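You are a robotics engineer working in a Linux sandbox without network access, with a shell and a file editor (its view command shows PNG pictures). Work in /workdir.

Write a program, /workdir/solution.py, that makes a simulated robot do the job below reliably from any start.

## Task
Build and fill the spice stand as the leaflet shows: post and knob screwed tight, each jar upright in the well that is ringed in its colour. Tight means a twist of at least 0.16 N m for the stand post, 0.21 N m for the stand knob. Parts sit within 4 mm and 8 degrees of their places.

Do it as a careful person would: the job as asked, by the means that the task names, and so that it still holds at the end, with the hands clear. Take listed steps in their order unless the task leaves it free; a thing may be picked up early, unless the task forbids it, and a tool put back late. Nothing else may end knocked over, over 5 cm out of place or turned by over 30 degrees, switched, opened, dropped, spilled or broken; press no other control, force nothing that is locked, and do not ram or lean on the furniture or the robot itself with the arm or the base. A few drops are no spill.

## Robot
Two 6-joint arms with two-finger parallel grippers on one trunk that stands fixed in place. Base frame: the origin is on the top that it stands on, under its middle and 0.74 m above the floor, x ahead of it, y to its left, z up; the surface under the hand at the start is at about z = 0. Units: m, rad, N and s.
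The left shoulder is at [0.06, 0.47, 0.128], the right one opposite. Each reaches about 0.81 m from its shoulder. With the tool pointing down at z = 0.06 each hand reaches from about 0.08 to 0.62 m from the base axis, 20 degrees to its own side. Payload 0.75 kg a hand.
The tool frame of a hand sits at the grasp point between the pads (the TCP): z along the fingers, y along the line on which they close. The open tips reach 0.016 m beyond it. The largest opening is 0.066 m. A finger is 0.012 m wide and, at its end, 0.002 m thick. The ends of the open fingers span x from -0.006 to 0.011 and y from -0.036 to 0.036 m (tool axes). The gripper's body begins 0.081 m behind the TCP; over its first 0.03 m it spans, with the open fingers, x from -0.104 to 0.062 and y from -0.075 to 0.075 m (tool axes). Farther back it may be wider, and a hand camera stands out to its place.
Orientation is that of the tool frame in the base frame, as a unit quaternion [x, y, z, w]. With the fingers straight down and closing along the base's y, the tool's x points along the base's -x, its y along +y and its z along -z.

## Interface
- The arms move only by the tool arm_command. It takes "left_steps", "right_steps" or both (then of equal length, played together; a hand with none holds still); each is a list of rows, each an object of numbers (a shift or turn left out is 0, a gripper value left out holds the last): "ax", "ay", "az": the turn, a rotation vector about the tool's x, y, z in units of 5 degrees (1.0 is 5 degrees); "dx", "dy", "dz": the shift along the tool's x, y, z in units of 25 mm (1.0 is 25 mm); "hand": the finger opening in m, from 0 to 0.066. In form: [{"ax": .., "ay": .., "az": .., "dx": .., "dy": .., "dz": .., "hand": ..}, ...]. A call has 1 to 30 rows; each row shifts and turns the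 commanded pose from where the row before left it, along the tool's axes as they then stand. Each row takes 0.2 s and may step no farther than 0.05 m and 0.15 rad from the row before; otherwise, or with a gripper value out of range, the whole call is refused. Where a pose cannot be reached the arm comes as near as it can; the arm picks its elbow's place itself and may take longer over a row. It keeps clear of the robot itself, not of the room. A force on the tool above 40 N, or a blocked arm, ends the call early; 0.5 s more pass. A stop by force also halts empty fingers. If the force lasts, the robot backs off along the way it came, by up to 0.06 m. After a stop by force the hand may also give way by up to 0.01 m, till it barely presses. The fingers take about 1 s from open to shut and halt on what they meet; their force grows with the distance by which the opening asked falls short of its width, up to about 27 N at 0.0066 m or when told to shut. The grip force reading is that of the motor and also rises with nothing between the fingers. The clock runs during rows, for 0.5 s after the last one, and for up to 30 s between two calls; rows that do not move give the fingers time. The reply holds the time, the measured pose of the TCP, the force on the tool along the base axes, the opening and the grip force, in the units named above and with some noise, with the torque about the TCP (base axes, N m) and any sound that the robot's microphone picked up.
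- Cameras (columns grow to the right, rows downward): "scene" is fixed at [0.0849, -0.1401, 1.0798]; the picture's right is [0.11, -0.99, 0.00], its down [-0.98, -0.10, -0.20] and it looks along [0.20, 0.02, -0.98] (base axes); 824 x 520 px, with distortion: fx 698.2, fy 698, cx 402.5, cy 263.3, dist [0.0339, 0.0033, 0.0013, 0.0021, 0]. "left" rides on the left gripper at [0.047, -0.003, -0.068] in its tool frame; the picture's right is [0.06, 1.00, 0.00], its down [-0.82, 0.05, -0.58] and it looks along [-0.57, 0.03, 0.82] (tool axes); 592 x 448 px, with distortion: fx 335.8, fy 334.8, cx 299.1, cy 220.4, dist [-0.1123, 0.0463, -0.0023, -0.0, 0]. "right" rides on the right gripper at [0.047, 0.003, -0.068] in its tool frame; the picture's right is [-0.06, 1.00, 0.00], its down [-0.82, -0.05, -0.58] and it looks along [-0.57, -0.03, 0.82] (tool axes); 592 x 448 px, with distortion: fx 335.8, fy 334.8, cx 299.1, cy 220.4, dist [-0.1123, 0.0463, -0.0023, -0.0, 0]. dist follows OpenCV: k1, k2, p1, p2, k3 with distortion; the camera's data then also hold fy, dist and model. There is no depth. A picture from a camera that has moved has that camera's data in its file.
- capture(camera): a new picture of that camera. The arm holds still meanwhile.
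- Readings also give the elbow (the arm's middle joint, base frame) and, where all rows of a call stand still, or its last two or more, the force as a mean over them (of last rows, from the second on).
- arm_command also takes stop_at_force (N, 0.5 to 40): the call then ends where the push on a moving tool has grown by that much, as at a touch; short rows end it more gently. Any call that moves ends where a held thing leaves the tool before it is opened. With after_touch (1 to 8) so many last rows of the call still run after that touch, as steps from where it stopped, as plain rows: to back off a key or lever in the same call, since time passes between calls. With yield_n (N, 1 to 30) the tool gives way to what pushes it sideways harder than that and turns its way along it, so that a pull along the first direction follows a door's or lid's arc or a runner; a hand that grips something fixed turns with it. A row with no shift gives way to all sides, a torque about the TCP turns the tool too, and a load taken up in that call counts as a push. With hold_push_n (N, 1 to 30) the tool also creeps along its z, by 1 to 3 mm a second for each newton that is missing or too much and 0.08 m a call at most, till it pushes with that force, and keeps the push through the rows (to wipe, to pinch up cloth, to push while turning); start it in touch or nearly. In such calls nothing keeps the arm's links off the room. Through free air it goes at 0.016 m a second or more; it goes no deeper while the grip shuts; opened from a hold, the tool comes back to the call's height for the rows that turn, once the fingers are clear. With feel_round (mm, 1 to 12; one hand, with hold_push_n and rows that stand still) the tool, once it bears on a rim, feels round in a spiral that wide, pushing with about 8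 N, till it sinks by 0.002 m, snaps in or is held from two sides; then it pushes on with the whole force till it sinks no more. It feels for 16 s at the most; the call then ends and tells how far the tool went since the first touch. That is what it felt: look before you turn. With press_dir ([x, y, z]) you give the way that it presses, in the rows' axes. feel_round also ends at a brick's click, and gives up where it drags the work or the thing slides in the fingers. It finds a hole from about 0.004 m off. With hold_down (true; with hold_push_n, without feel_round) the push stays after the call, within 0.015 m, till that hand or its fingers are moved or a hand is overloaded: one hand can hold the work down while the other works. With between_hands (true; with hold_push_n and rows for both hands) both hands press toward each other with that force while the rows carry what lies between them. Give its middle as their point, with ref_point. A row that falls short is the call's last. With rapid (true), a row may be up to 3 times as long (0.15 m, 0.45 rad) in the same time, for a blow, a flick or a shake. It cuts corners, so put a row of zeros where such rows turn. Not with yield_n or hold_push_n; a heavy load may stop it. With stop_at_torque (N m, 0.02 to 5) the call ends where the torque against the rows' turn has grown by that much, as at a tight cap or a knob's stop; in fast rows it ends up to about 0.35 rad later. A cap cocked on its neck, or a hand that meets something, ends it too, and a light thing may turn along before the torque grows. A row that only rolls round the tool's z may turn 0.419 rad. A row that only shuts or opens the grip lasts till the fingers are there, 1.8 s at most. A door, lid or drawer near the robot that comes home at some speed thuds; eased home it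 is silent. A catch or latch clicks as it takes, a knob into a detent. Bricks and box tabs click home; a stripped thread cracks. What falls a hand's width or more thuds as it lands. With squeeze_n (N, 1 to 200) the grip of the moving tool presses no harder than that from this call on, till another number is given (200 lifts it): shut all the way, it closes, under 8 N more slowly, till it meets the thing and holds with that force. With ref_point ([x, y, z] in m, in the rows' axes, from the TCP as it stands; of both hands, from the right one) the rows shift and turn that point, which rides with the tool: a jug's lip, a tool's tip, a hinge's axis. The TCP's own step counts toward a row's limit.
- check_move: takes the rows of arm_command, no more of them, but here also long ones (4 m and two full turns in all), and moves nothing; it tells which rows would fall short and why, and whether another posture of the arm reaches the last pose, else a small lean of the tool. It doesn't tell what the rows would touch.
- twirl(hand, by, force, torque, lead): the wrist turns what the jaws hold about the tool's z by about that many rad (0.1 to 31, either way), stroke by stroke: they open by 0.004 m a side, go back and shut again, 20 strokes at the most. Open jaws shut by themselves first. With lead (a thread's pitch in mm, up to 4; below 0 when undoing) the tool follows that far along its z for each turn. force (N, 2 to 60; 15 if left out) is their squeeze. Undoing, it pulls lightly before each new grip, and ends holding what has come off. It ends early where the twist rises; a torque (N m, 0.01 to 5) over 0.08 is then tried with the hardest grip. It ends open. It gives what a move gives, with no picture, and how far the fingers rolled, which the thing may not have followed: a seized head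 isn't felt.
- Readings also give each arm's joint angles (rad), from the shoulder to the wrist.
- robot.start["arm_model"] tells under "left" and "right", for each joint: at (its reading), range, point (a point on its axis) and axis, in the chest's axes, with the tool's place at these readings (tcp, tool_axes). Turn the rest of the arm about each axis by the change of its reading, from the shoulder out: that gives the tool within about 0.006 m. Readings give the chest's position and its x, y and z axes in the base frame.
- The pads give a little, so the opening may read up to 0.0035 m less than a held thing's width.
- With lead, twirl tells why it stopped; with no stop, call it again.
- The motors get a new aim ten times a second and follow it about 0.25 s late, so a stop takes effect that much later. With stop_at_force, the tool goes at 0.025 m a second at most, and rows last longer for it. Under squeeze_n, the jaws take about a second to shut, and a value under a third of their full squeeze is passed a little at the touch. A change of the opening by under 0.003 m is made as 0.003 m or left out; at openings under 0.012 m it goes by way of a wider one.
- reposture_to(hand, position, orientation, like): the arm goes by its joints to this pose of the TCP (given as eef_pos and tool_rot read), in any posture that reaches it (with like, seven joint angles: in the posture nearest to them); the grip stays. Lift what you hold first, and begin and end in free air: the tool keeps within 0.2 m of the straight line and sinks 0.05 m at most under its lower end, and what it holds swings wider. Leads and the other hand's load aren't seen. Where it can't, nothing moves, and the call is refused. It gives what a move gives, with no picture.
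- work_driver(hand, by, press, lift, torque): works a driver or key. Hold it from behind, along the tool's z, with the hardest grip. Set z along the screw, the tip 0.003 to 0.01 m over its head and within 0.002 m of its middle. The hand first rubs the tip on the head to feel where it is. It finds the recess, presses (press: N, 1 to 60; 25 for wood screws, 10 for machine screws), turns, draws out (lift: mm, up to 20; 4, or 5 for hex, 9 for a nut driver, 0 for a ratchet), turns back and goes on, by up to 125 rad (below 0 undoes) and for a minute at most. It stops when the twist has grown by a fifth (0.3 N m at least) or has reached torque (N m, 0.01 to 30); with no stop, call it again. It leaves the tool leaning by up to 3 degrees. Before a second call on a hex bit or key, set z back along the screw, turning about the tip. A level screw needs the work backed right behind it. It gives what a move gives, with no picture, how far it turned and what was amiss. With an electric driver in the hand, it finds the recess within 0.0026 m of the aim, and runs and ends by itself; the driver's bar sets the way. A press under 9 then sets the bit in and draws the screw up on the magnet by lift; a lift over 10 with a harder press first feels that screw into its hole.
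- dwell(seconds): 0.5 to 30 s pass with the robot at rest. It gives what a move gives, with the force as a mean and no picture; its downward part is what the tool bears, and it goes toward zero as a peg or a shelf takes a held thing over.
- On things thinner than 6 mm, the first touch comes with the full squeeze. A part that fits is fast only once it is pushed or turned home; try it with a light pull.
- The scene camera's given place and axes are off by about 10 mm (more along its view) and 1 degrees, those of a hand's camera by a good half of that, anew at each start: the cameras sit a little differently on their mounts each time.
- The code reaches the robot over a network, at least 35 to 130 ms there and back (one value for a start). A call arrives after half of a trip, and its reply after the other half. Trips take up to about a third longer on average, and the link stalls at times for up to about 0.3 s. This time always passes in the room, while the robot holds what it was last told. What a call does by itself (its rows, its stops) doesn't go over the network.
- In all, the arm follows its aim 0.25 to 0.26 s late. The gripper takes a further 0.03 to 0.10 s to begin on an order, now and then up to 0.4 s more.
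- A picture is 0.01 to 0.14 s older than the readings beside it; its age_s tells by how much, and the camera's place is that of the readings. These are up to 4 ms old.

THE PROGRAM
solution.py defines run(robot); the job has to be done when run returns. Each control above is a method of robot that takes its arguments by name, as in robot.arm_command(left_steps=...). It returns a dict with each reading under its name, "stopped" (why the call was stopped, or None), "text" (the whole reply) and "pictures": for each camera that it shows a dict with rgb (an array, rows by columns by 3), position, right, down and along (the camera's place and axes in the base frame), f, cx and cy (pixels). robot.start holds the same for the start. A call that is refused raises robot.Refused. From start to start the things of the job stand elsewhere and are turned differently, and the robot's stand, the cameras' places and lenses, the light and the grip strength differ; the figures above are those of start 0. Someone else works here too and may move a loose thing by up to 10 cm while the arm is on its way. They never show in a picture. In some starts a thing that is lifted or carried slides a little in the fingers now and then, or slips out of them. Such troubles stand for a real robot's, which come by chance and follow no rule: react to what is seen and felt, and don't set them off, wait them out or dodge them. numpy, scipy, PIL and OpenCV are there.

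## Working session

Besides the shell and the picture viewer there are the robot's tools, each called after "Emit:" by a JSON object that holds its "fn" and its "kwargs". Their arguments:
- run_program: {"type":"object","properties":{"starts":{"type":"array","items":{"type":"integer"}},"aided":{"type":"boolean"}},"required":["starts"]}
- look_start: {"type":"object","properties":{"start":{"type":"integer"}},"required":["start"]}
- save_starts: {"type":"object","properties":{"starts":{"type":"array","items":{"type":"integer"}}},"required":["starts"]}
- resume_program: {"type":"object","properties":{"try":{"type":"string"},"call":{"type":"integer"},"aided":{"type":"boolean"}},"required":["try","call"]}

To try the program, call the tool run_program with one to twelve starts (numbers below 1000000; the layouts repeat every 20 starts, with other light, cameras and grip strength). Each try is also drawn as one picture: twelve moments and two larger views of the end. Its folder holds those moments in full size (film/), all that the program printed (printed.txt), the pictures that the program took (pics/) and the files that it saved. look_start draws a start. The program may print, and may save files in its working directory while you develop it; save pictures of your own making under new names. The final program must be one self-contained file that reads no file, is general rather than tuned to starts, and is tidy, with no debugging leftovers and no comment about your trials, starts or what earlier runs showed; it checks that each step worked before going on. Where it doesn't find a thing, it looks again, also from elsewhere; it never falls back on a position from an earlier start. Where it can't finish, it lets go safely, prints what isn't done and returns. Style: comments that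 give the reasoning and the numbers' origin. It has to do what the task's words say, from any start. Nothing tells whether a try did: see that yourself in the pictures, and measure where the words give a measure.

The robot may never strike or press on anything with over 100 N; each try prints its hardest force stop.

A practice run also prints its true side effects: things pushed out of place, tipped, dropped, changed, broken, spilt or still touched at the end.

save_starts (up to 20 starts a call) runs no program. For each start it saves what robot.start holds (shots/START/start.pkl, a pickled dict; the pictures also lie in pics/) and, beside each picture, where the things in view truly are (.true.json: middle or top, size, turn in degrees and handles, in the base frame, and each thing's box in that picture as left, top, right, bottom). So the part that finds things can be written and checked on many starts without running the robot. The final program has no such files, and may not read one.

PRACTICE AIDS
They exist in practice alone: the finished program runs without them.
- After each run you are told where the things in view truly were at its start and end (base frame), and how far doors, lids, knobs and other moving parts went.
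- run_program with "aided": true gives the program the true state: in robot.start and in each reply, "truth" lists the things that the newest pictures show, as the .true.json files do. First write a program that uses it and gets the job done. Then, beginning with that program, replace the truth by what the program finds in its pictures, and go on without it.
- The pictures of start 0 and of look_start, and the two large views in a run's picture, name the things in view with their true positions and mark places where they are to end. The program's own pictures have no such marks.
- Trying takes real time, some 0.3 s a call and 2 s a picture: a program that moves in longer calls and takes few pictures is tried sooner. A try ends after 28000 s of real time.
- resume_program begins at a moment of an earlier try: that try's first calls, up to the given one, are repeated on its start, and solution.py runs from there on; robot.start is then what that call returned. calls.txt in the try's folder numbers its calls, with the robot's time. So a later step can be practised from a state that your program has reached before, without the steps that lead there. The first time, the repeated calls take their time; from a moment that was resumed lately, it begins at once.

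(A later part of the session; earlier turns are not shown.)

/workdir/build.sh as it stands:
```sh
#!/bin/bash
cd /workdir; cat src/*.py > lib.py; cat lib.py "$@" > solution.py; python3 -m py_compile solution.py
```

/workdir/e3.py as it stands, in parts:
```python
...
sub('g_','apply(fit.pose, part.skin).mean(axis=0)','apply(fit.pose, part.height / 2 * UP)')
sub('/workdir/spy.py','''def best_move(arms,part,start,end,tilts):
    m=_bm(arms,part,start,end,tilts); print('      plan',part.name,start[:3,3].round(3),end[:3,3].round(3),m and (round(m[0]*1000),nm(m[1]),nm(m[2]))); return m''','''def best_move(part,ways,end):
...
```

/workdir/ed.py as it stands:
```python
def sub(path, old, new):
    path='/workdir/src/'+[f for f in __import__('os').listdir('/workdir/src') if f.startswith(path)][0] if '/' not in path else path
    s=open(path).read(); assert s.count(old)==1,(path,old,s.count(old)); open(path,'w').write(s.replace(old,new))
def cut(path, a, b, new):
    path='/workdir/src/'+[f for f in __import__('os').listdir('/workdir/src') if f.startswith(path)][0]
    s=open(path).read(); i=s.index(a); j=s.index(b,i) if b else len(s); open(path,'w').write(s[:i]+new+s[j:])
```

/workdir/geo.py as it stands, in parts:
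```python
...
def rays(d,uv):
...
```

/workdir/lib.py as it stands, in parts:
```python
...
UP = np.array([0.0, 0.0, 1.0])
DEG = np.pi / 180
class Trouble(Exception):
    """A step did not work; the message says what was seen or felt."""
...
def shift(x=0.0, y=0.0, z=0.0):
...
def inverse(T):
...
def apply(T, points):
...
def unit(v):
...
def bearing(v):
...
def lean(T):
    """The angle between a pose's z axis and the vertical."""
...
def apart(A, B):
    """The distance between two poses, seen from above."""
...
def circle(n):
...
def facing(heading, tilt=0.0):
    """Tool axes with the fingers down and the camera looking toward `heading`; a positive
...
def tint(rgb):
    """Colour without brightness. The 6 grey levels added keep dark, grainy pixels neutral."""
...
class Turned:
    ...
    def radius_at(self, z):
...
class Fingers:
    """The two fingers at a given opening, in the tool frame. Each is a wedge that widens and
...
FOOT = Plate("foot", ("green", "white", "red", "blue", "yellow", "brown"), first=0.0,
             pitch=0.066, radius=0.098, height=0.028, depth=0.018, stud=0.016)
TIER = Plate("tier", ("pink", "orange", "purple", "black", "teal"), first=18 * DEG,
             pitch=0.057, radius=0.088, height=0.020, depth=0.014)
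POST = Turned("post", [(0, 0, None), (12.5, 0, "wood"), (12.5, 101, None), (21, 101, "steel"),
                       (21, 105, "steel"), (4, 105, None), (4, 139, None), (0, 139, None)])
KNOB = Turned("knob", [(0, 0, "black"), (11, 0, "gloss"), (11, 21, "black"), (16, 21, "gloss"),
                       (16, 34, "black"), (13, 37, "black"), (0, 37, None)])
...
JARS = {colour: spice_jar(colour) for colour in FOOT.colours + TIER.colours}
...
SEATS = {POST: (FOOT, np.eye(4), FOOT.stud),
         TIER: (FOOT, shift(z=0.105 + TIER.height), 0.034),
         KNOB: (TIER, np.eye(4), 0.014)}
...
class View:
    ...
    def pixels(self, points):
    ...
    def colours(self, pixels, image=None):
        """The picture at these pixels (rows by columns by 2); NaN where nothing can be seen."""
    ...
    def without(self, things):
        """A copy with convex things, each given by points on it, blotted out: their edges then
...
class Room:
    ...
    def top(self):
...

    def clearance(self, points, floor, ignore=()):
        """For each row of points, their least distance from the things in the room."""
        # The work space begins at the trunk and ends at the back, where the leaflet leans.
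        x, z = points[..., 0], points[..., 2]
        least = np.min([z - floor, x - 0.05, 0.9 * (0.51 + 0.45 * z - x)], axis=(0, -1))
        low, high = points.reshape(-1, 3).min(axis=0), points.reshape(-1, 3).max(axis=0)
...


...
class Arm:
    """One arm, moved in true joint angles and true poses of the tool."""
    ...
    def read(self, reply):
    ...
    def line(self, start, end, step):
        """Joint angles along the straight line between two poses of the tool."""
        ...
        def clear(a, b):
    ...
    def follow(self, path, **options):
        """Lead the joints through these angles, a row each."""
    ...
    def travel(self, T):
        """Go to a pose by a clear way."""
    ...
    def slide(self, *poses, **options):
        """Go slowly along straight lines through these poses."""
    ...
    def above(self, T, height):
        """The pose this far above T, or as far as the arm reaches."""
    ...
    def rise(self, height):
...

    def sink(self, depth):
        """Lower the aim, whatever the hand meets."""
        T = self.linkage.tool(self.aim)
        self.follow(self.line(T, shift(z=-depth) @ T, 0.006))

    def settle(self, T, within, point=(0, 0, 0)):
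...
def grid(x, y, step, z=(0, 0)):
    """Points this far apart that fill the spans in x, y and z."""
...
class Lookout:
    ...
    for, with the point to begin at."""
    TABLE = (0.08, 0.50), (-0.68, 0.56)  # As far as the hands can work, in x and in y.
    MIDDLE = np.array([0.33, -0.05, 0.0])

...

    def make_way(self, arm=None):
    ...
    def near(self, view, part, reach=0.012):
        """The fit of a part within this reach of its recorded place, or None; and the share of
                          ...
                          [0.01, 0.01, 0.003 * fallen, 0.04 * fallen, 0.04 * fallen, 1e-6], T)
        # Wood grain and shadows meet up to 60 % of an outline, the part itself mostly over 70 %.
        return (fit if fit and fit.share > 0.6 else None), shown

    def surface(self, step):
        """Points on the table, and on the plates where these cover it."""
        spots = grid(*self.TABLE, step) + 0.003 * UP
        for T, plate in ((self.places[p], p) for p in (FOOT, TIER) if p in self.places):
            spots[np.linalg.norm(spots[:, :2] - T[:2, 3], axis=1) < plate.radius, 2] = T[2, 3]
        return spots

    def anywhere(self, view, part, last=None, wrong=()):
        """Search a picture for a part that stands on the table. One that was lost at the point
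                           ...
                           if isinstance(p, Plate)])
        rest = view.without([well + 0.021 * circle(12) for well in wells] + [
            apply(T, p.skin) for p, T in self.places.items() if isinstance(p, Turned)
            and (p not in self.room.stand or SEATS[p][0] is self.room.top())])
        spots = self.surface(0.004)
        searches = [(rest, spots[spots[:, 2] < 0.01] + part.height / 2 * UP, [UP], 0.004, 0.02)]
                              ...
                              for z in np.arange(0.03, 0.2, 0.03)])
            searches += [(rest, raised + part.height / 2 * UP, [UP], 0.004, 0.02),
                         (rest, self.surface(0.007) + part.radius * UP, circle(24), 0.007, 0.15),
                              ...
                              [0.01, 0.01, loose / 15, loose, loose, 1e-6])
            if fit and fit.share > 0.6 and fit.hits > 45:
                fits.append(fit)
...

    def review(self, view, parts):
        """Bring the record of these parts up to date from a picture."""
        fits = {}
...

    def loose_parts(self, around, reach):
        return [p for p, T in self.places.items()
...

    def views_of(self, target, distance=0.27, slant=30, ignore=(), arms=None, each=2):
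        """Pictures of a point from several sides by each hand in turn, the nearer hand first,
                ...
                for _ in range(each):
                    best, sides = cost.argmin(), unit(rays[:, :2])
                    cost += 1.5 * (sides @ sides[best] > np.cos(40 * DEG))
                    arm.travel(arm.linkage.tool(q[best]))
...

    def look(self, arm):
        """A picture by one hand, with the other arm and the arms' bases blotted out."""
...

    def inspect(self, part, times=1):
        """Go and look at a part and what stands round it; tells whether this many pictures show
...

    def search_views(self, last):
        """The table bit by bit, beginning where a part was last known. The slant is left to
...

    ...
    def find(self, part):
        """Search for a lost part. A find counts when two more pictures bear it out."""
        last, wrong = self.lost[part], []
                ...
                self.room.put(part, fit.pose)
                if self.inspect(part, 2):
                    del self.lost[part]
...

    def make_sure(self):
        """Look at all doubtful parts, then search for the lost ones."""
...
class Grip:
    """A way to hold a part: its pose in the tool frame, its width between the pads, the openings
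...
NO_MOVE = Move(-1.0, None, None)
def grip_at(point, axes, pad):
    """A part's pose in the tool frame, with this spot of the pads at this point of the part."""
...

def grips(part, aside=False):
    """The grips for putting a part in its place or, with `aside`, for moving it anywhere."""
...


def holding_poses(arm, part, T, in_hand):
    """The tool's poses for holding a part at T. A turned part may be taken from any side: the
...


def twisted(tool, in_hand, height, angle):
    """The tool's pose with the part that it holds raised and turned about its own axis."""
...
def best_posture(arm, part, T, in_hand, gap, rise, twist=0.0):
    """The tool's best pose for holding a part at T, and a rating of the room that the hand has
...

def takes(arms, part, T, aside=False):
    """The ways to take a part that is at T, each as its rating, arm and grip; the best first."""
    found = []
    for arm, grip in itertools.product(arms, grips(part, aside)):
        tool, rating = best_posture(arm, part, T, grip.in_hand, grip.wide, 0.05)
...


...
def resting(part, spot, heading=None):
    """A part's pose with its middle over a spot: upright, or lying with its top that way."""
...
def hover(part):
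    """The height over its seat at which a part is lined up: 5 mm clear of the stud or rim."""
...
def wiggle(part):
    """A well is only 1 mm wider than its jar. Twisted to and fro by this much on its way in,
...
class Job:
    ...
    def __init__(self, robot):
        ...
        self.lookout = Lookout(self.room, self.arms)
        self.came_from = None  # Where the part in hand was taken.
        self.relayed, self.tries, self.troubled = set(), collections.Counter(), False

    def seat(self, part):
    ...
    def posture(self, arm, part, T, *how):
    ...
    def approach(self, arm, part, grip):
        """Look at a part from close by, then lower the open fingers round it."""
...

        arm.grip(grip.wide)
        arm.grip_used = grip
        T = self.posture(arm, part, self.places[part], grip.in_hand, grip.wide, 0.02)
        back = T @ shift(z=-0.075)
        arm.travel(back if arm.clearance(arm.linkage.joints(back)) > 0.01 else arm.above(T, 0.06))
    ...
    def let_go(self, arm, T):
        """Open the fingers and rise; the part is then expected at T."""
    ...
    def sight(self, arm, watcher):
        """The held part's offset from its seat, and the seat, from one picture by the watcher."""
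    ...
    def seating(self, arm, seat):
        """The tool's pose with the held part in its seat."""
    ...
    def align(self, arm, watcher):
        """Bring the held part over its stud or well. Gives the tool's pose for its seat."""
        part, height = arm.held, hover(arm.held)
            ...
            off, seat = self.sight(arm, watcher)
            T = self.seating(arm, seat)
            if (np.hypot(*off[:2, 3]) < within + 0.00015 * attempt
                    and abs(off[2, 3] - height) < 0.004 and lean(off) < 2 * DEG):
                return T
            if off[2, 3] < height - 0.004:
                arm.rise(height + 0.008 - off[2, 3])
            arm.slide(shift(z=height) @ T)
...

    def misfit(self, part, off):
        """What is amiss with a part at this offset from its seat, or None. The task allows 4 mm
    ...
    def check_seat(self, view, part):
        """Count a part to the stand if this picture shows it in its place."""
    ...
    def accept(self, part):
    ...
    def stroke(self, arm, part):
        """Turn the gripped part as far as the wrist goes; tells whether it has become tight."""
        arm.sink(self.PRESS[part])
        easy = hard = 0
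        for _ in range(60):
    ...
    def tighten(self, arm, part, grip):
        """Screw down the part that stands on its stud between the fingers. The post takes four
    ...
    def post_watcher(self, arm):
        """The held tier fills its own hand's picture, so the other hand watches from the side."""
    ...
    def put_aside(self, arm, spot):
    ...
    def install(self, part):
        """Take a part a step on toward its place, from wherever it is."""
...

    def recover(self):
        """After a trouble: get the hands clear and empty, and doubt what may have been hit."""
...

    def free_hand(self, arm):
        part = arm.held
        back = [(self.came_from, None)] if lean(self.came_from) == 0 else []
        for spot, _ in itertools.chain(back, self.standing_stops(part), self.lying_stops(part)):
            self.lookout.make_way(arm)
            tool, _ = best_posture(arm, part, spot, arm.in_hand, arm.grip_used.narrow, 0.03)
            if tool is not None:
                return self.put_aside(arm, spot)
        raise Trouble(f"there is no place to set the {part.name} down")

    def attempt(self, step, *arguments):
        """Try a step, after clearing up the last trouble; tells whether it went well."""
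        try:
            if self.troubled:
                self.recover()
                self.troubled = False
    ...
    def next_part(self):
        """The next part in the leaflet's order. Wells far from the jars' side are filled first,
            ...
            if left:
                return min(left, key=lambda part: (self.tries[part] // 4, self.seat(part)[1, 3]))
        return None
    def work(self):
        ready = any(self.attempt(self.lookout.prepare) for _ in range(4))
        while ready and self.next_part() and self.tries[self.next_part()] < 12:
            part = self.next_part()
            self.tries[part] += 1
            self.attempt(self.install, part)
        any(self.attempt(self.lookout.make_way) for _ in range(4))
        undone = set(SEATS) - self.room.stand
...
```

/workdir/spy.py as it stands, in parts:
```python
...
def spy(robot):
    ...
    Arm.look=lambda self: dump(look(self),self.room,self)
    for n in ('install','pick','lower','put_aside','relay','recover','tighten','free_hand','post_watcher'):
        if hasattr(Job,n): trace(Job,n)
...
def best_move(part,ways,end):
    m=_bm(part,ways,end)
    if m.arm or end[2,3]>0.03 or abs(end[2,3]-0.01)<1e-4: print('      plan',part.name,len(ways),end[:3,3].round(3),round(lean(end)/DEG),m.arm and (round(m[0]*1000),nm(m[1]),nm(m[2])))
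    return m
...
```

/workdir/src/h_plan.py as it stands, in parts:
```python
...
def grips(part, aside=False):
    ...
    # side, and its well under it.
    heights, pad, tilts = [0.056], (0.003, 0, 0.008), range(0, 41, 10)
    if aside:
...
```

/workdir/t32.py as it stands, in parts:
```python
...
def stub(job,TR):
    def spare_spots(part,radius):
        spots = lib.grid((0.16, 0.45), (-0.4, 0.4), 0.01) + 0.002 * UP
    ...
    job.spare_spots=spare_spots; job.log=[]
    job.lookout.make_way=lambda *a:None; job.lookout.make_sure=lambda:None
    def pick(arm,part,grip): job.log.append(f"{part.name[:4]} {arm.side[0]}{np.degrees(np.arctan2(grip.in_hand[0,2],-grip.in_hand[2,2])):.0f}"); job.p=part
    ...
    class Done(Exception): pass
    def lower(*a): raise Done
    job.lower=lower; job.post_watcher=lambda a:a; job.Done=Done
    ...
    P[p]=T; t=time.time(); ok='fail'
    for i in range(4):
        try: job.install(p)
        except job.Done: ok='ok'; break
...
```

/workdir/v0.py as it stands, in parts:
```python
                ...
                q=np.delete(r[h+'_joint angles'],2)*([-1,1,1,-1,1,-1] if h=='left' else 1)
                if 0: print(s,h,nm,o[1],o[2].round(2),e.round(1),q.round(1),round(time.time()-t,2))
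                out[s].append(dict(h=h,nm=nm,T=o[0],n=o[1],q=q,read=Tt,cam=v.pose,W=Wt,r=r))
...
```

View /workdir/v.png

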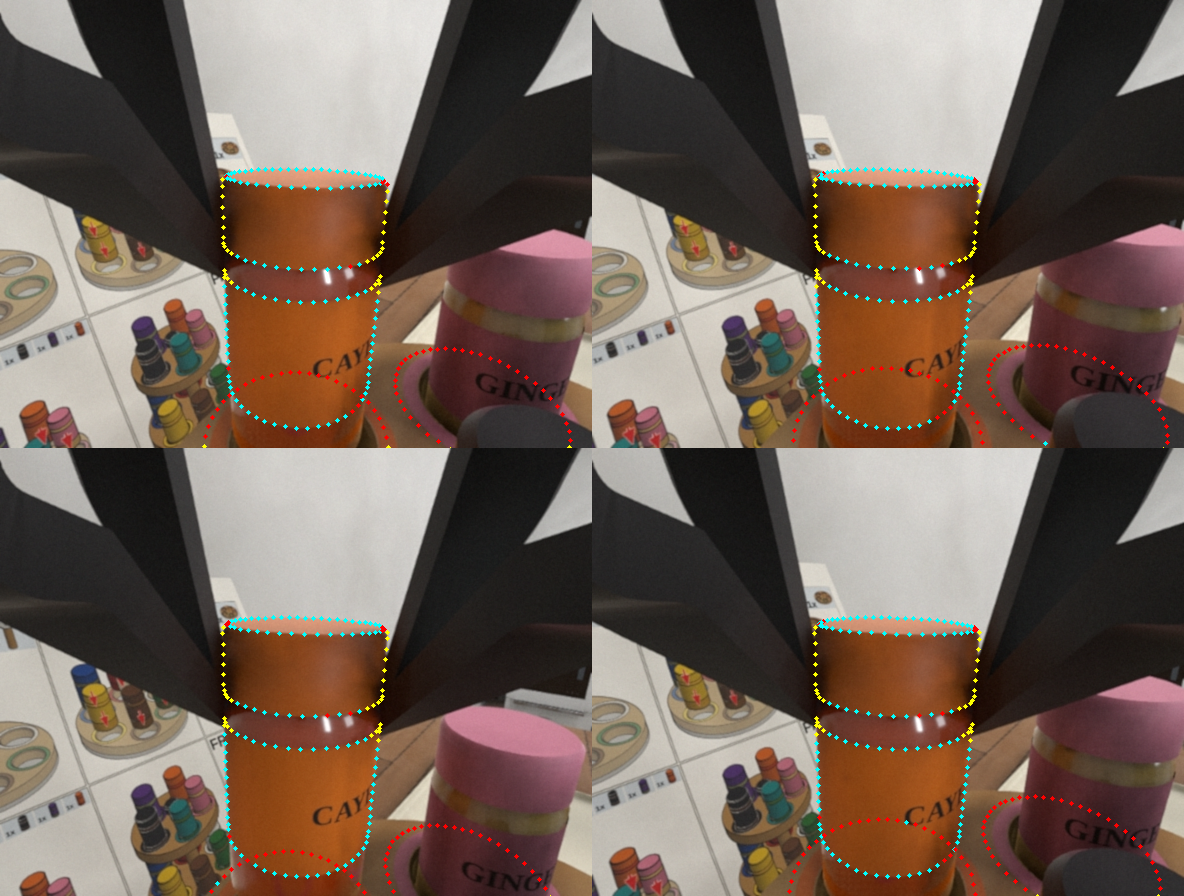

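```bash
cd /workdir && python3 - <<'EOF'
import re,glob,collections,numpy as np
S=collections.defaultdict(list); N=collections.defaultdict(list)
for f in glob.glob('runs/02[234]*/log.txt'):
    tilt=None; last=None; n=0
    for l in open(f):
        m=re.match(r'\[.*\] pick (\w+) (\w+) jar tilt(-?\d+)',l)
        if m: tilt=abs(int(m[3])); n=0
        elif '] pick' in l: tilt=None
        m=re.match(r'\s+\d+ near (tier|foot) shown ([\d.]+) (\w+)',l)
        if m: last=(m[1],0 if m[3]=='NONE' else int(m[3]))
        if 'sight off' in l and tilt is not None: S[(last[0],tilt)].append(last[1]); n+=1
        if 'SEATED' in l and tilt is not None and n: N[(last[0],tilt)].append(n)
for k in sorted(S): a=np.array(S[k]); print(k,len(a),'none',(a==0).sum(),np.percentile(a,[10,50,90]),'sights per seating',np.bincount(N[k]))
EOF
sed -i 's/range(0, 41, 10)/range(0, 31, 10)/' src/h_plan.py; ./build.sh spy.py
cat > t38.py <<'EOF'
# offline: whole job plans
import sys; args=sys.argv[1:]; sys.argv=['','jar','0']
exec(open('t32.py').read())
for s in map(int,args):
    job=setup(s); stub(job,trays(s)); out=[]; t=time.time()
    while job.next_part():
        p=job.next_part(); job.log.clear(); r='FAIL'
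        for i in range(3 if p in job.places else 0):
            try: job.install(p)
            except job.Done: r=''; break
            except Trouble: break
        m=p in job.places and best_move(p,takes(job.arms,p,job.places[p]),job.seat(p))
        out.append(p.name[:2]+':'+''.join(x.split()[-1] for x in job.log).replace('up','>')+r+(f'/{m.rating*1000:.0f}' if m else '?')); job.accept(p)
    print(s,round(time.time()-t),*out,flush=True)
EOF
python3 t38.py 0 1 2 3 4 5 6 7 8 9 > tmp/a.txt & python3 t38.py 10 11 12 13 14 15 16 17 18 19; wait; cat tmp/a.txt
```

```text
('foot', 10) 199 none 0 [ 67.8  85.  110.2] sights per seating [ 0  0  0  0 39  5  3]
('foot', 20) 134 none 0 [ 37.3  66.  111. ] sights per seating [ 0  0  0  0 14  5  0  0  3  0  0  1]
('foot', 30) 103 none 0 [33.  51.  87.6] sights per seating [ 0  0  0  0 14  6  0  0  1  1]
('foot', 40) 25 none 3 [ 10.4 117.  129. ] sights per seating [0 0 0 0 1 2 0 0 0 0 0 1]
('tier', 10) 86 none 0 [54.  63.5 83.5] sights per seating [ 0  0  0  0 12  4  0  0  0  2]
('tier', 20) 55 none 0 [33.4 45.  85. ] sights per seating [0 0 0 0 9 2 0 0 0 1]
('tier', 30) 63 none 8 [ 0.  43.  77.8] sights per seating [ 0  0  0  0 12  3]
('tier', 40) 86 none 46 [ 0.  0. 39.] sights per seating [0 0 0 0 4 2 0 2 1 1]
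[]
10 13 po:r0/18 gr:l0>r-10/19 br:r-20/16 wh:l-10>r-10/16 ye:l-20/16 re:l-30/15 bl:l-20/14 ti:r0/13 kn:r0/14 pi:l-20>r-10/17 te:l-20>r-10/17 or:l-10>r-10/17 bl:l-30/17 pu:r-20/14
11 13 po:r0/18 gr:l-10>r-10/18 br:r-10/18 wh:l-20>r-10/16 ye:l-20/16 re:l-30/16 bl:l-30/16 ti:r0/13 kn:r0/14 pi:l-20>r-20/16 te:l-20>r-20/16 or:l-20>r-20/16 bl:l-30/17 pu:l-30/13
12 14 po:r0/18 gr:l0>r-10/19 br:r-10/18 wh:l-10>r-10/16 ye:l-20/15 re:l-30/15 bl:l-20/14 ti:r0/14 kn:r0/14 pi:l-20>r-10/17 te:l-20>r-10/17 or:l-20>r-10/17 bl:l-30/17 pu:r-20/14
13 11 po:r0/18 gr:l-10>r-10/17 br:r-30/14 wh:l-10>r-10/16 ye:l-10/18 re:l-30/15 bl:l-30/15 ti:r0/14 kn:r0/14 pi:l-20>r-20/15 te:l-30/10 or:l-20>r-20/15 bl:l-20/18 pu:l-30/15
14 14 po:r0/18 gr:l0>r-10/19 br:r-20/17 wh:l-10>r-10/16 ye:l-20/16 re:l-30/15 bl:l-20/14 ti:r0/14 kn:r0/14 pi:l-20>r-10/17 te:l-20>r-10/17 or:l-10>r-10/17 bl:l-30/17 pu:r-20/14
15 14 po:r0/18 gr:l-10>r-10/19 br:r-20/17 wh:l-10>r-10/16 ye:l-20/16 re:l-30/15 bl:l-20/14 ti:r0/13 kn:r0/14 pi:l-20>r-10/17 te:l-20>r-10/17 or:l-10>r-10/17 bl:l-30/17 pu:l-30/13
16 7 po:r0/16 gr:l-10>r-20/17 br:l-10/16 wh:l-10>r-10/14 ye:l-10/18 re:l-10/17 bl:l-30/15 ti:r0/14 kn:r0/7 pi:l-30/16 te:l-20/14 or:l-30/14 bl:l-10/19 pu:l-20/17
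17 16 po:r0/18 gr:l-10>r-10/18 br:r-20/17 wh:l-20>r-10/16 ye:l-20/16 re:l-30/15 bl:l-30/16 ti:r0/13 kn:r0/14 pi:l-20>r-10/16 te:l-20>r-10/16 or:l-20>r-10/16 bl:l-30/17 pu:r-20/13
18 15 po:r0/18 gr:l-10>r-10/19 br:r-20/16 wh:l-10>r-10/16 ye:l-20/16 re:l-30/15 bl:l-20/14 ti:r0/13 kn:r0/14 pi:l-20>r-10/17 te:l-20>r-10/17 or:l-10>r-10/16 bl:l-30/17 pu:l-30/13
19 7 po:r0/16 gr:l-10>r-20/17 br:l-10/16 wh:l-10>r-10/14 ye:l-10/17 re:l-10/17 bl:l-30/15 ti:r0/14 kn:r0/7 pi:l-30/16 te:l-20/14 or:l-30/14 bl:l-10/19 pu:l-20/17
[]
0 12 po:r0/18 gr:r-30/10 br:r-10/18 wh:l-20>r-10/16 ye:l-20/16 re:l-30/15 bl:l-30/16 ti:r0/14 kn:r0/14 pi:l-10>r-10/19 te:l-10>r-10/18 or:l-10>r-10/19 bl:l-30/17 pu:l-30/13
1 15 po:r0/18 gr:l-10>r-10/19 br:r-10/18 wh:l-20>r-10/16 ye:l-20/16 re:l-30/16 bl:l-30/16 ti:r0/13 kn:r0/14 pi:l-20>r-20/16 te:l-20>r-20/16 or:l-20>r-20/16 bl:l-30/17 pu:l-30/13
2 14 po:r0/18 gr:l0>r-10/19 br:r-20/17 wh:l-10>r-10/16 ye:l-20/16 re:l-30/15 bl:l-20/14 ti:r0/13 kn:r0/14 pi:l-20>r-10/17 te:l-20>r-10/17 or:l-10>r-10/17 bl:l-30/17 pu:r-20/13
3 12 po:r0/18 gr:l-10>r-10/17 br:r-30/15 wh:l-10>r-10/16 ye:l-10/18 re:l-20/16 bl:l-20/14 ti:r0/14 kn:r0/14 pi:l-20>r-20/14 te:l-30/10 or:l-20>r-30/14 bl:l-20/18 pu:l-30/15
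4 12 po:r0/18 gr:l-10>r-10/17 br:r-30/15 wh:l-10>r-10/16 ye:l-10/18 re:l-20/16 bl:l-30/15 ti:r0/14 kn:r0/15 pi:l-20>r-20/14 te:l-30/10 or:l-20>r-30/14 bl:l-20/18 pu:l-30/15
5 15 po:r0/18 gr:l-10>r-10/19 br:r-10/18 wh:l-10>r-10/16 ye:l-20/16 re:l-30/15 bl:l-30/15 ti:r0/14 kn:r0/14 pi:l-20>r-10/17 te:l-20>r-10/17 or:l-20>r-10/17 bl:l-30/17 pu:l-30/13
6 17 po:r0/18 gr:l-10>r-10/18 br:r-20/17 wh:l-10>r-10/16 ye:l-20/15 re:l-30/15 bl:l-20/14 ti:r0/14 kn:r0/14 pi:l-20>r-20/16 te:l-20>r-20/16 or:l-20>r-20/16 bl:l-30/17 pu:r-20/14
7 15 po:r0/18 gr:l-10>r-10/18 br:r-10/18 wh:l-20>r-10/16 ye:l-20/16 re:l-30/15 bl:l-30/16 ti:r0/13 kn:r0/14 pi:l-20>r-20/16 te:l-20>r-20/16 or:l-20>r-20/16 bl:l-30/17 pu:l-30/13
8 15 po:r0/18 gr:l-10>r-10/19 br:r-20/16 wh:l-10>r-10/16 ye:l-20/15 re:l-30/15 bl:l-20/14 ti:r0/13 kn:r0/14 pi:l-20>r-10/17 te:l-20>r-10/17 or:l-10>r-10/17 bl:l-30/17 pu:r-20/14
9 14 po:r0/18 gr:l-10>r-10/18 br:r-20/17 wh:l-10>r-10/16 ye:l-20/16 re:l-30/15 bl:l-20/14 ti:r0/13 kn:r0/14 pi:l-20>r-20/16 te:l-20>r-20/16 or:l-20>r-20/16 bl:l-30/17 pu:r-20/14
```

```bash
cd /workdir && python3 - <<'EOF'
import re,glob,collections,numpy as np
rows=[]
for f in glob.glob('runs/02[34]*/log.txt'):
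    seq=[]; jar=False; last=None
    for l in open(f):
        m=re.match(r'\[.*\] pick (\w+) (\w+)( jar)?',l)
        if m: jar=bool(m[3]); seq=[]; entry=18 if m[2] in 'green white red blue yellow brown' else 14; side=m[1]
        m=re.match(r'\s+(\d+) sight off \[(.*?)\] ([\d.]+) deg F \[(.*)\]',l)
        if m and jar:
            o=[float(x) for x in m[2].split()]; seq.append((int(m[1]),o,float(m[4].split(',')[2])))
            if len(seq)>=3 and abs(seq[-3][1][2]-entry-5)<4.1 and seq[-2][0]-seq[-3][0]==2 and seq[-2][1][2]<entry+1:
                a,b,c=seq[-3:]; rows.append((entry-b[1][2],np.hypot(*a[1][:2]),np.hypot(*b[1][:2]),c[1][2],b[2],c[2],entry))
R=np.array(sorted(rows)); print(len(R),np.histogram(R[:,0],np.arange(-1,14))[0])
print(R[R[:,0]<5.6].round(1)); G=R[R[:,0]>=5.6]; print(np.percentile(G,[0,5,50,95,100],axis=0).round(1))
EOF
```

```text
117 [ 1  3  4  8  8  2  2  9 11  5 12 19 17 11]
[[-0.1  0.2  0.7 31.5 -1.5 -4.7 14. ]
 [ 0.4  0.7  9.5 30.6  2.7 -5.4 14. ]
 [ 0.5  0.4  7.  29.9  3.5 -6.2 14. ]
 [ 0.5  1.3  2.1 32.2 -1.8 -4.  14. ]
 [ 1.   1.3  2.5 31.9 -2.7 -4.2 14. ]
 [ 1.2  0.6  2.2 31.8 -1.2 -4.6 14. ]
 [ 1.3  0.5  1.4 32.2 -1.4 -4.6 14. ]
 [ 1.7  1.   2.5 32.  -1.8 -4.5 14. ]
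 [ 2.2  0.7  1.7 30.5  5.7 -4.6 18. ]
 [ 2.2  0.8  1.9 29.8 -0.1 -4.3 18. ]
 [ 2.2  0.9  2.1 31.7 -2.2 -5.  14. ]
 [ 2.3  0.4  1.3 31.1  6.4 -4.8 18. ]
 [ 2.5  1.   1.4 27.6  2.7 -5.4 18. ]
 [ 2.6  0.6  2.1 15.5  3.2  2.5 18. ]
 [ 2.8  0.8  1.  16.3  3.3 19.6 18. ]
 [ 2.8  1.2  1.2 16.4  0.6 19.5 18. ]
 [ 3.   1.3  0.4  0.5  2.  10.4 18. ]
 [ 3.2  1.3  1.3  1.4  3.1  8.7 18. ]
 [ 3.3  0.9  1.4 14.9  2.7  3.2 18. ]
 [ 3.3  0.9  0.6  0.6  6.9 16.6 18. ]
 [ 3.4  0.9  0.5 14.4  3.   3.4 18. ]
 [ 3.4  1.2  1.5  9.8  3.1  7.6 14. ]
 [ 3.6  0.8  0.3  9.8  4.1 11.5 14. ]
 [ 3.8  0.4  0.4 -1.  -2.5  3.4 14. ]
 [ 4.3  1.2  0.4 -1.  -3.7 11.  14. ]
 [ 4.6  1.3  0.4 -0.7  3.   5.1 14. ]
 [ 5.2  1.2  0.4 -0.9 -4.6  4.3 14. ]]
[[ 5.9  0.   0.1 -1.3 -4.3  0.7 14. ]
 [ 6.6  0.2  0.3 -1.1 -2.8  1.2 14. ]
 [10.4  0.8  0.9  0.1 -1.   4.2 18. ]
 [13.   1.4  2.1  2.7  2.4 14.  18. ]
 [14.9  1.9  2.9  3.6  3.1 16.7 18. ]]
```

```bash
cd /workdir && cat > e4.py <<'EOF'
from ed import *
cut('h_','def grips(part, aside','def holding_poses','''def grips_across(part, heights, tilts, pad=(0.003, 0, 0.008)):
    """Grips on a turned part at these heights, the first being the best, and at these tilts in
    degrees. At a tilt of 10 the camera sees a jar's side, and its well under it."""
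    found = []
    for height, tilt in itertools.product(heights, tilts):
        width = round(2 * part.radius_at(height), 3)
        found.append(Grip(grip_at(height * UP, facing(0, tilt * DEG), pad), width, width + 0.02,
                          width + 0.012,
                          0.0001 * min(abs(tilt - 10), 40) + 0.05 * abs(heights[0] - height)))
    return found


def placing_grips(part):
    if part is TIER:
        # By the wall between two wells, with the middle of the tier before the camera and the
        # fingertips 11 mm down in the wells.
        wells, pad = list(TIER.wells.values()), (0.003, 0, Fingers.TIP - 0.011)
        return [Grip(grip_at((a + b) / 2, facing(bearing(-a - b)), pad), 0.025, 0.042, 0.040)
                for a, b in zip(wells, np.roll(wells, 1, axis=0))]
    if part in (POST, KNOB):
        # The post's flange and the lower edge of the knob's head lie 10 mm behind the fingertips
        # and on the wrist's axis, ready to be turned.
        return grips_across(part, [0.103 if part is POST else 0.0211], [0], (0, 0, 0.004))
    # Beyond 30 degrees the well drops out of the picture.
    return grips_across(part, [0.056], [0, 10, 20, 30])


def carrying_grips(part):
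    """Grips for moving a part however it lies; none in which the camera sees it end on."""
    if part is TIER:
        return placing_grips(part)
    heights = {POST: [0.055], KNOB: [0.028]}.get(part, [0.056, 0.038, 0.018])
    return grips_across(part, heights, [*range(-140, -59, 10), *range(-20, 121, 10)])


def raking_grips(part):
    """No true grips: the open fingers reach only 9 mm down a lying part, and one of them stands
    right beside it, where a gap is too narrow for more."""
    if part is TIER:
        return []
    heights = {POST: [0.055], KNOB: [0.028]}.get(part, [0.038, 0.064, 0.012])
    radius, found = part.radius_at(heights[0]), []
    for side in (1, -1):
        pad = 0.003, side * (Arm.OPEN / 2 - radius), Fingers.TIP + radius - 0.009
        found += grips_across(part, heights, [-120, -100, -80, 60, 80, 100], pad)
    return [Grip(grip.in_hand, grip.width, Arm.OPEN, Arm.OPEN, grip.cost) for grip in found]


''')
sub('h_','''def takes(arms, part, T, aside=False):''','''def takes(arms, part, T, grips):''')
sub('h_','itertools.product(arms, grips(part, aside))','itertools.product(arms, grips)')
sub('f_','''    def sink(self, depth):
        """Lower the aim, whatever the hand meets."""
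        T = self.linkage.tool(self.aim)
        self.follow(self.line(T, shift(z=-depth) @ T, 0.006))
''','''    def aimed(self):
        """The pose that the last slide was meant for, or the one where it was stopped."""
        return shift(*-self.trim) @ self.linkage.tool(self.aim)
''')
sub('i_','''        arm.sink(self.PRESS[part])
''','''        arm.slide(shift(z=-self.PRESS[part]) @ arm.aimed())
''')
sub('i_','''        self.came_from = None  # Where the part in hand was taken.
        self.relayed, self.tries, self.troubled = set(), collections.Counter(), False
''','''        self.placing = {part: placing_grips(part) for part in SEATS}
        self.carrying = {part: carrying_grips(part) for part in SEATS}
        self.came_from = None  # Where the part in hand was taken.
        self.relayed, self.troubled = set(), False
        self.tries, self.failures = collections.Counter(), collections.Counter()
''')
sub('i_','''        arm.grip_used = grip
        T = self.posture(arm, part, self.places[part], grip.in_hand, grip.wide, 0.02)
''','''        arm.grip_used = grip
        T = tool()
''')
sub('i_','''        """Bring the held part over its stud or well. Gives the tool's pose for its seat."""''','''        """Bring the held part over its stud or well. Gives the last sighting."""''')
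sub('i_','''            T = self.seating(arm, seat)
            if (np.hypot(*off[:2, 3]) < within + 0.00015 * attempt
                    and abs(off[2, 3] - height) < 0.004 and lean(off) < 2 * DEG):
                return T
''','''            if (np.hypot(*off[:2, 3]) < within + 0.00015 * attempt
                    and abs(off[2, 3] - height) < 0.004 and lean(off) < 2 * DEG):
                return off, seat
            T = self.seating(arm, seat)
''')
cut('i_','    def lower(','    def misfit','''    def ease(self, arm, off, seat, height):
        """Move the held part from this offset down to a height over its seat, and most of the
        way to its middle; a jar is twisted to and fro meanwhile."""
        by, T = seat[:3, :3] @ (height * UP - off[:3, 3] * (0.7, 0.7, 1)), arm.aimed()
        arm.slide(*(shift(*by * (1, 1, share)) @ twisted(T, arm.in_hand, 0, way * wiggle(arm.held))
                    for share, way in ((0.55, 0), (0.7, 1), (0.9, -1), (1, 0))), stop_at_force=25)

    def lower(self, arm, watcher, rest):
        """Carry the held part to its stud or well and lower it till it rests this far over its
        seat. Gives its pose there."""
        part, entry = arm.held, SEATS[arm.held][2]
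        arm.travel(arm.above(self.seating(arm, self.seat(part)), hover(part) + 0.025))
        for _ in range(4):
            off, seat = self.align(arm, watcher)
            # Till the part is past the bevels the steps are short, so that it is hardly pressed.
            goal = entry - (0.009 if wiggle(part) else 0.006)
            for _ in range(5):
                before = off[2, 3]
                self.ease(arm, off, seat, goal)
                off, seat = self.sight(arm, watcher)
                if off[2, 3] < rest + 0.003:
                    return seat @ off
                if off[2, 3] > min(entry - 0.0018, before - 0.001):
                    break
                goal = rest - 0.002 if off[2, 3] < entry - 0.005 else off[2, 3] - 0.004
            arm.rise(hover(part) + 0.01 - off[2, 3])
        raise Trouble(f"the {part.name} doesn't go down into its place")

''')
cut('i_','    def spare_spots(','    def recover','''    def spare_spots(self, part, radius, views):
        """Places with a flat, bare surface this far round them: those that a picture shows in
        one tint, away from all that is recorded but this part."""
        spots = grid((0.16, 0.45), (-0.4, 0.4), 0.01) + 0.002 * UP
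        rings = np.vstack([r * circle(16) for r in np.array([0.3, 0.7, 1]) * (radius + 0.014)])
        bare = np.zeros(len(spots), bool)
        for view in views:
            tints = tint(view.colours(view.pixels(spots[:, None] + rings)))
            bare |= abs(tints - tints.mean(axis=1, keepdims=True)).max(axis=(1, 2)) < 0.035
        room = self.room.clearance(spots[:, None] + 0.015 * UP, -1, [part]) - radius
        spots = spots[bare & (room > 0.025)]
        # Those that both arms reach best come first.
        spots = spots[np.argsort(np.max([np.linalg.norm(spots - arm.linkage.shoulder, axis=1)
                                         for arm in self.arms], axis=0))]
        while len(spots):
            yield spots[0]
            spots = spots[np.linalg.norm(spots - spots[0], axis=1) > 0.03]

    def stops(self, part, views):
        """Spare poses for a part: those where it stands, and those where it lies."""
        standing = [resting(part, spot) for spot in self.spare_spots(part, part.radius, views)]
        if isinstance(part, Plate):
            return standing, []
        spots = self.spare_spots(part, max(part.radius, part.height / 2 - 0.005), views)
        return standing, [resting(part, spot, heading * DEG) for spot in spots
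                          for heading in range(0, 360, 45)]

    def onward(self, part, T):
        """The best next move for a part at this pose: to its place if it stands, else upright."""
        self.room.hands.clear()  # The other hand will be out of the way.
        grips, goal = self.placing[part], self.seat(part)
        if lean(T) > 45 * DEG:
            grips, goal = self.carrying[part], resting(part, T[:3, 3] * (1, 1, 0) + 0.002 * UP)
        return best_move(part, takes(self.arms, part, T, grips), goal)

    def relay(self, part, stops, better_than, onward=True):
        """Set a part down at one of these poses, if that move and the one onward are rated
        better than this. Tells whether it did."""
        self.room.hands.clear()
        ways = takes(self.arms, part, self.places[part], self.carrying[part])
        ways, found = [way for way in ways if way.rating > better_than], []
        for stop in stops:
            move = best_move(part, ways, stop)
            if move.rating > better_than:
                rating = min(move.rating, self.onward(part, stop).rating if onward else 1)
                found += [(rating, move, stop)] if rating > better_than else []
            if len(found) == 6:
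                break
        if found:
            _, move, stop = max(found, key=lambda f: f[0])
            self.lookout.make_way(move.arm)
            self.pick(move.arm, part, move.grip)
            self.put_aside(move.arm, stop)
        return bool(found)

    def roll_out(self, part):
        """Roll a lying part away from what it lies against; tells whether there was a way."""
        def room(T):
            return self.room.clearance(apply(T, part.skin), -1, [part])

        self.room.hands.clear()
        T = self.places[part]
        for _, arm, grip in takes(self.arms, part, T, raking_grips(part)):
            tool, _ = best_posture(arm, part, T, grip.in_hand, grip.wide, 0.05)
            push = shift(*-0.018 * np.sign(grip.in_hand[1, 3]) * unit(tool[:3, 1] * (1, 1, 0)))
            if (room(push @ T) > room(T) + 0.003
                    and best_posture(arm, part, push @ T, grip.in_hand, grip.wide, 0.05)[1] > -1):
                self.lookout.make_way(arm)
                self.approach(arm, part, grip)
                arm.slide(push @ arm.aimed(), stop_at_force=25)
                self.room.put(part, push @ self.places[part])
                self.lookout.unsure.add(part)
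                arm.rise(0.05)
                return True
        return False

    def make_room(self, part, views):
        """Move away a loose part that may hinder this one; tells whether there was one."""
        def distance(T):
            return min(apart(T, self.places[part]), apart(T, self.seat(part)))

        others = set(self.places) - self.room.stand - {part}
        for other in sorted(others, key=lambda other: distance(self.places[other])):
            if distance(self.places[other]) < 0.11:
                stops = [T for T in itertools.chain(*self.stops(other, views)) if distance(T) > 0.11]
                if self.relay(other, stops, 0.0, onward=False):
                    return True
        return False

    def detour(self, part):
        """Bring a part that can't go straight to its place a step nearer to it. Moves with a few
        mm to spare come first: a closer look may shift the record by that much."""
        views, fallen = self.lookout.table_views(), lean(self.places[part]) > 45 * DEG
        standing, lying = self.stops(part, views)
        lying = lying if fallen else []
        if not (self.relay(part, standing, 0.003) or self.relay(part, lying, 0.005)
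                or self.relay(part, lying, 0.001) or fallen and self.roll_out(part)
                or self.relay(part, standing + lying, NO_MOVE.rating)
                or self.make_room(part, views)):
            self.lookout.unsure.add(part)
            raise Trouble(f"there is no way to bring the {part.name} to its place")

    # The order of work

    def install(self, part):
        """Take a part a step on toward its place, from wherever it is."""
        self.lookout.make_sure()
        off = inverse(self.seat(part)) @ self.places[part]
        if part not in self.TWIST and not self.misfit(part, off):
            return self.accept(part)
        rating, arm, grip = self.onward(part, self.places[part]) if lean(off) < 45 * DEG else NO_MOVE
        if not arm:
            return self.detour(part)
        # With less than 9 mm to spare, a way in two moves may be the safer one for a jar.
        if rating < 0.009 and part in JARS.values() and part not in self.relayed:
            self.relayed.add(part)
            if self.relay(part, self.stops(part, self.lookout.table_views())[0], rating + 0.003):
                return None
        self.lookout.make_way(arm)
        if (part in self.TWIST and np.hypot(*off[:2, 3]) < 0.004 and lean(off) < 5 * DEG
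                and abs(off[2, 3]) < self.THREAD[part] + 0.003):
            self.approach(arm, part, grip)
            return self.tighten(arm, part, grip)
        watcher = self.post_watcher(arm) if part is TIER else arm
        self.pick(arm, part, grip)
        if part in self.TWIST:
            self.room.put(part, self.lower(arm, watcher, self.THREAD[part]))
            arm.held = None
            return self.tighten(arm, part, grip)
        self.lower(arm, watcher, 0.0)
        self.let_go(arm, self.seat(part))
        return self.check_seat(self.lookout.look(watcher), part)

''')
sub('i_','''        arm.grip(grip.wide)
        arm.grip_used = grip
''','''        grip.cost += 0.002  # If this goes wrong, the next try may do better with another grip.
        arm.grip_used = grip
        arm.grip(grip.wide)
''')
cut('i_','    def free_hand(','    def attempt','''    def free_hand(self, arm):
        """Set the held part back where it stood, or else on a spare place."""
        def stops():
            if not lean(self.came_from):
                yield self.came_from
            yield from itertools.chain(*self.stops(part, self.lookout.table_views()))

        part = arm.held
        for stop in stops():
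            self.lookout.make_way(arm)
            if best_posture(arm, part, stop, arm.in_hand, arm.grip_used.narrow, 0.03)[1] > -1:
                return self.put_aside(arm, stop)
        raise Trouble(f"there is no place to set the {part.name} down")

''')
sub('i_','(self.tries[part] // 4, self.seat(part)[1, 3])','(self.failures[part] // 3, self.seat(part)[1, 3])')
sub('i_','''self.tries[self.next_part()] < 12:''','''self.tries[self.next_part()] < 16:''')
sub('i_','''            self.attempt(self.install, part)
''','''            self.failures[part] += not self.attempt(self.install, part)
''')
# lookout
sub('g_','''    def look(self, arm):''','''    def table_views(self):
        """A picture of the table's middle by each empty hand, with the parts blotted out."""
        hulls = [apply(T, part.skin) for part, T in self.places.items()]
        return [view.without(hulls) for arm in self.arms if not arm.held
                for view in self.views_of(np.array([0.25, 0.2 * arm.linkage.shoulder[1], 0]),
                                          0.36, 15, arms=[arm], each=1)]

    def look(self, arm):''')
sub('g_','''                    best, sides = cost.argmin(), unit(rays[:, :2])
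''','''                    best, sides = (cost + 10 * (arm.clearance(q) < 0.02)).argmin(), unit(rays[:, :2])
''')
cut('g_','    def inspect(','    def search_views','''    def inspect(self, part, proof=1):
        """Go and look at a part and what stands round it; tells whether the pictures show it
        there, with this many more edge points met than missed."""
        for view in self.views_of(apply(self.places[part], part.middle), ignore=[part]):
            self.unsure.add(part)
            fits = self.review(view, {part, *self.loose_parts(self.places[part], 0.2)})
            if part not in self.unsure:
                proof -= fits[part].score
                if proof <= 0:
                    return True
        return False

''')
sub('g_','''A find counts when two more pictures bear it out."""''','''A find must be borne out by more than one good picture gives."""''')
sub('g_','self.inspect(part, 2)','self.inspect(part, 130)')
cut('g_','        """Bring the record of these parts up','    def loose_parts','''        """Bring the record of these parts up to date from a picture. Gives their fits."""
        fits = {}
        for part in set(parts) & set(self.places):
            fit, shown = self.near(view, part, 0.016 if part in self.unsure else 0.008)
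            if fit and shown > (0.15 if isinstance(part, Plate) else 0.35):
                fits[part] = fit
            elif shown > 0.7:
                self.unsure.add(part)
        # A shift that the parts share is the arm's own error in this posture, up to 10 mm. The
        # hidden ones go along with it, and one that has shifted otherwise needs another look.
        shifts = {p: apply(fit.pose, p.middle) - apply(self.places[p], p.middle)
                  for p, fit in fits.items()}
        shared = np.median(list(shifts.values()), axis=0) if len(shifts) > 2 else None
        for part in set(parts) & set(self.places):
            if part in fits:
                self.room.put(part, fits[part].pose)
                self.unsure.discard(part)
                if shared is not None and np.linalg.norm(shifts[part] - shared) > 0.008:
                    self.unsure.add(part)
            elif shared is not None:
                self.room.put(part, shift(*shared) @ self.places[part])
        return fits

''')
sub('g_','''        # Wood grain and shadows meet up to 60 % of an outline, the part itself mostly over 70 %.
        return (fit if fit and fit.share > 0.6 else None), shown
''','''        return (fit if self.believable(part, fit) else None), shown

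    def believable(self, part, fit):
        """Wood grain and shadows meet up to 60 % of a turned part's outline, the part itself
        mostly over 70 %. An empty well can pass for a tipped jar, but one sunk in the plate."""
        if not fit or fit.share < 0.6:
            return False
        axis = apply(fit.pose, np.outer([0.25, 0.5, 0.75], part.height * UP))
        return lean(fit.pose) < 15 * DEG or self.room.height_over(axis).min() > 0.4 * part.radius
''')
cut('g_','    def surface(','    def anywhere','''    def surface(self, step):
        """Points on the table or the trays' floors, and on the plates where these cover them."""
        spots = grid(*self.TABLE, step)
        spots[:, 2] = np.maximum(1 - self.room.height_over(spots + UP), 0.003)
        return spots

''')
sub('g_','''        rest = view.without([well + 0.021 * circle(12) for well in wells] + [
            apply(T, p.skin) for p, T in self.places.items() if isinstance(p, Turned)
            and (p not in self.room.stand or SEATS[p][0] is self.room.top())])
''','''        view = view.without(well + 0.021 * circle(12) for well in wells)
        rest = view.without(apply(T, p.skin) for p, T in self.places.items() if isinstance(p, Turned)
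                            and (p not in self.room.stand or SEATS[p][0] is self.room.top()))
''')
sub('g_','''            searches += [''','''            heap = heap[self.room.height_over(heap) > 0.01]
            searches += [''')
sub('g_','if fit and fit.share > 0.6 and fit.hits > 45:','if self.believable(part, fit) and fit.hits > 45:')
sub('g_','TABLE = (0.08, 0.50)','TABLE = (0.02, 0.52)')
sub('e_','''    def clearance(''','''    def height_over(self, points):
        """How high points are over the table or, where they are over a plate, over that."""
        heights = points[:, 2]
        for plate in {FOOT, TIER} & set(self.places):
            on = apply(inverse(self.places[plate]), points)
            over = (np.hypot(on[:, 0], on[:, 1]) < plate.radius) & (on[:, 2] > -0.05)
            heights = np.where(over, np.minimum(heights, on[:, 2]), heights)
        return heights

    def clearance(''')
sub('e_','''        # The work space begins at the trunk and ends at the back, where the leaflet leans.''','''        # The work space begins beside the trunk and ends at the back, where the leaflet leans.''')
sub('e_','[z - floor, x - 0.05, ','[z - floor, x, ')
sub('/workdir/spy.py',"'post_watcher')","'post_watcher','roll_out','make_room','detour')")
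sub('/workdir/spy.py',"if m.arm or end[2,3]>0.03 or abs(end[2,3]-0.01)<1e-4: print","if 0: print")
sub('/workdir/t32.py',"def spare_spots(part,radius):","def spare_spots(part,radius,views):")
sub('/workdir/t32.py',"job.lookout.make_sure=lambda:None","job.lookout.make_sure=lambda:None; job.lookout.table_views=lambda:[]\n    job.approach=lambda arm,part,grip: job.log.append('rake')\n    for a in job.arms: a.slide=a.rise=lambda *a,**k:None")
sub('/workdir/t32.py',"for i in range(4):\n        try: job.install","for i in range(7):\n        try: job.install")
EOF
python3 e4.py && ./build.sh spy.py && (timeout 570 python3 t32.py jar 45 1 > tmp/a.txt & timeout 570 python3 t32.py jar 45 2 > tmp/b.txt; wait; cat tmp/a.txt tmp/b.txt | grep -E 'fail|rake|Err|lie.*lie|^\[|up.*up' | cut -c1-200; cat tmp/a.txt tmp/b.txt | grep -c lie;  cat tmp/a.txt tmp/b.txt | wc -l)
```

```text
9 6 blue jar [0.385 0.227 0.003] r 0.343 dir 180 ok ['rake', 'blue l-70', 'up', 'blue l-30'] 2
14 4 yellow jar [0.253 0.09  0.003] r 0.217 dir 76 ok ['rake', 'yell l110', 'lie', 'yell l60', 'up', 'yell l-20'] 9
2 5 red jar [0.287 0.008 0.003] r 0.128 dir 106 ok ['rake', 'red  r90', 'lie', 'red  r60', 'up', 'red  l-30'] 20
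8 9 pink jar [0.412 0.007 0.003] r 0.143 dir -68 ok ['rake', 'pink l-90', 'lie', 'pink l60', 'up', 'pink r-20'] 15
19 2 brown jar [0.329 0.11  0.003] r 0.122 dir -95 ok ['rake', 'brow l120', 'lie', 'brow l-70', 'up', 'brow r-20'] 23
14 13 purple jar [ 0.46  -0.034  0.003] r 0.150 dir 171 fail [] 2
8 6 blue jar [ 0.323 -0.054  0.028] r 0.058 dir 58 fail [] 2
1 5 red jar [ 0.421 -0.028  0.003] r 0.122 dir 78 ok ['rake', 'red  l60', 'up', 'red  l-30'] 4
10 3 white jar [0.291 0.144 0.003] r 0.259 dir 117 ok ['purp l-10', 'up', 'whit l-100', 'lie', 'whit r-60', 'up', 'whit r-10'] 37
[(('foot', 'fail'), 1), (('foot', 'ok'), 9), (('free', 'ok'), 26), (('near', 'fail'), 1), (('near', 'ok'), 8)]
13 3 white jar [0.281 0.179 0.003] r 0.249 dir 92 ok ['purp l-10', 'up', 'whit l100', 'lie', 'whit l-60', 'up', 'whit r-30'] 38
2 11 orange jar [0.354 0.019 0.003] r 0.133 dir -123 ok ['rake', 'oran l-100', 'lie', 'oran l-60', 'up', 'oran r-20'] 9
3 1 green jar [ 0.233 -0.14   0.003] r 0.126 dir -83 ok ['rake', 'gree r-80', 'lie', 'gree l-70', 'up', 'gree r-20'] 9
1 5 red jar [ 0.327 -0.038  0.028] r 0.074 dir -99 ok ['red  r-100', 'lie', 'red  r-100', 'lie', 'red  r-70', 'up', 'red  l-30'] 29
[(('foot', 'ok'), 15), (('free', 'ok'), 25), (('near', 'ok'), 5)]
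45
92
```

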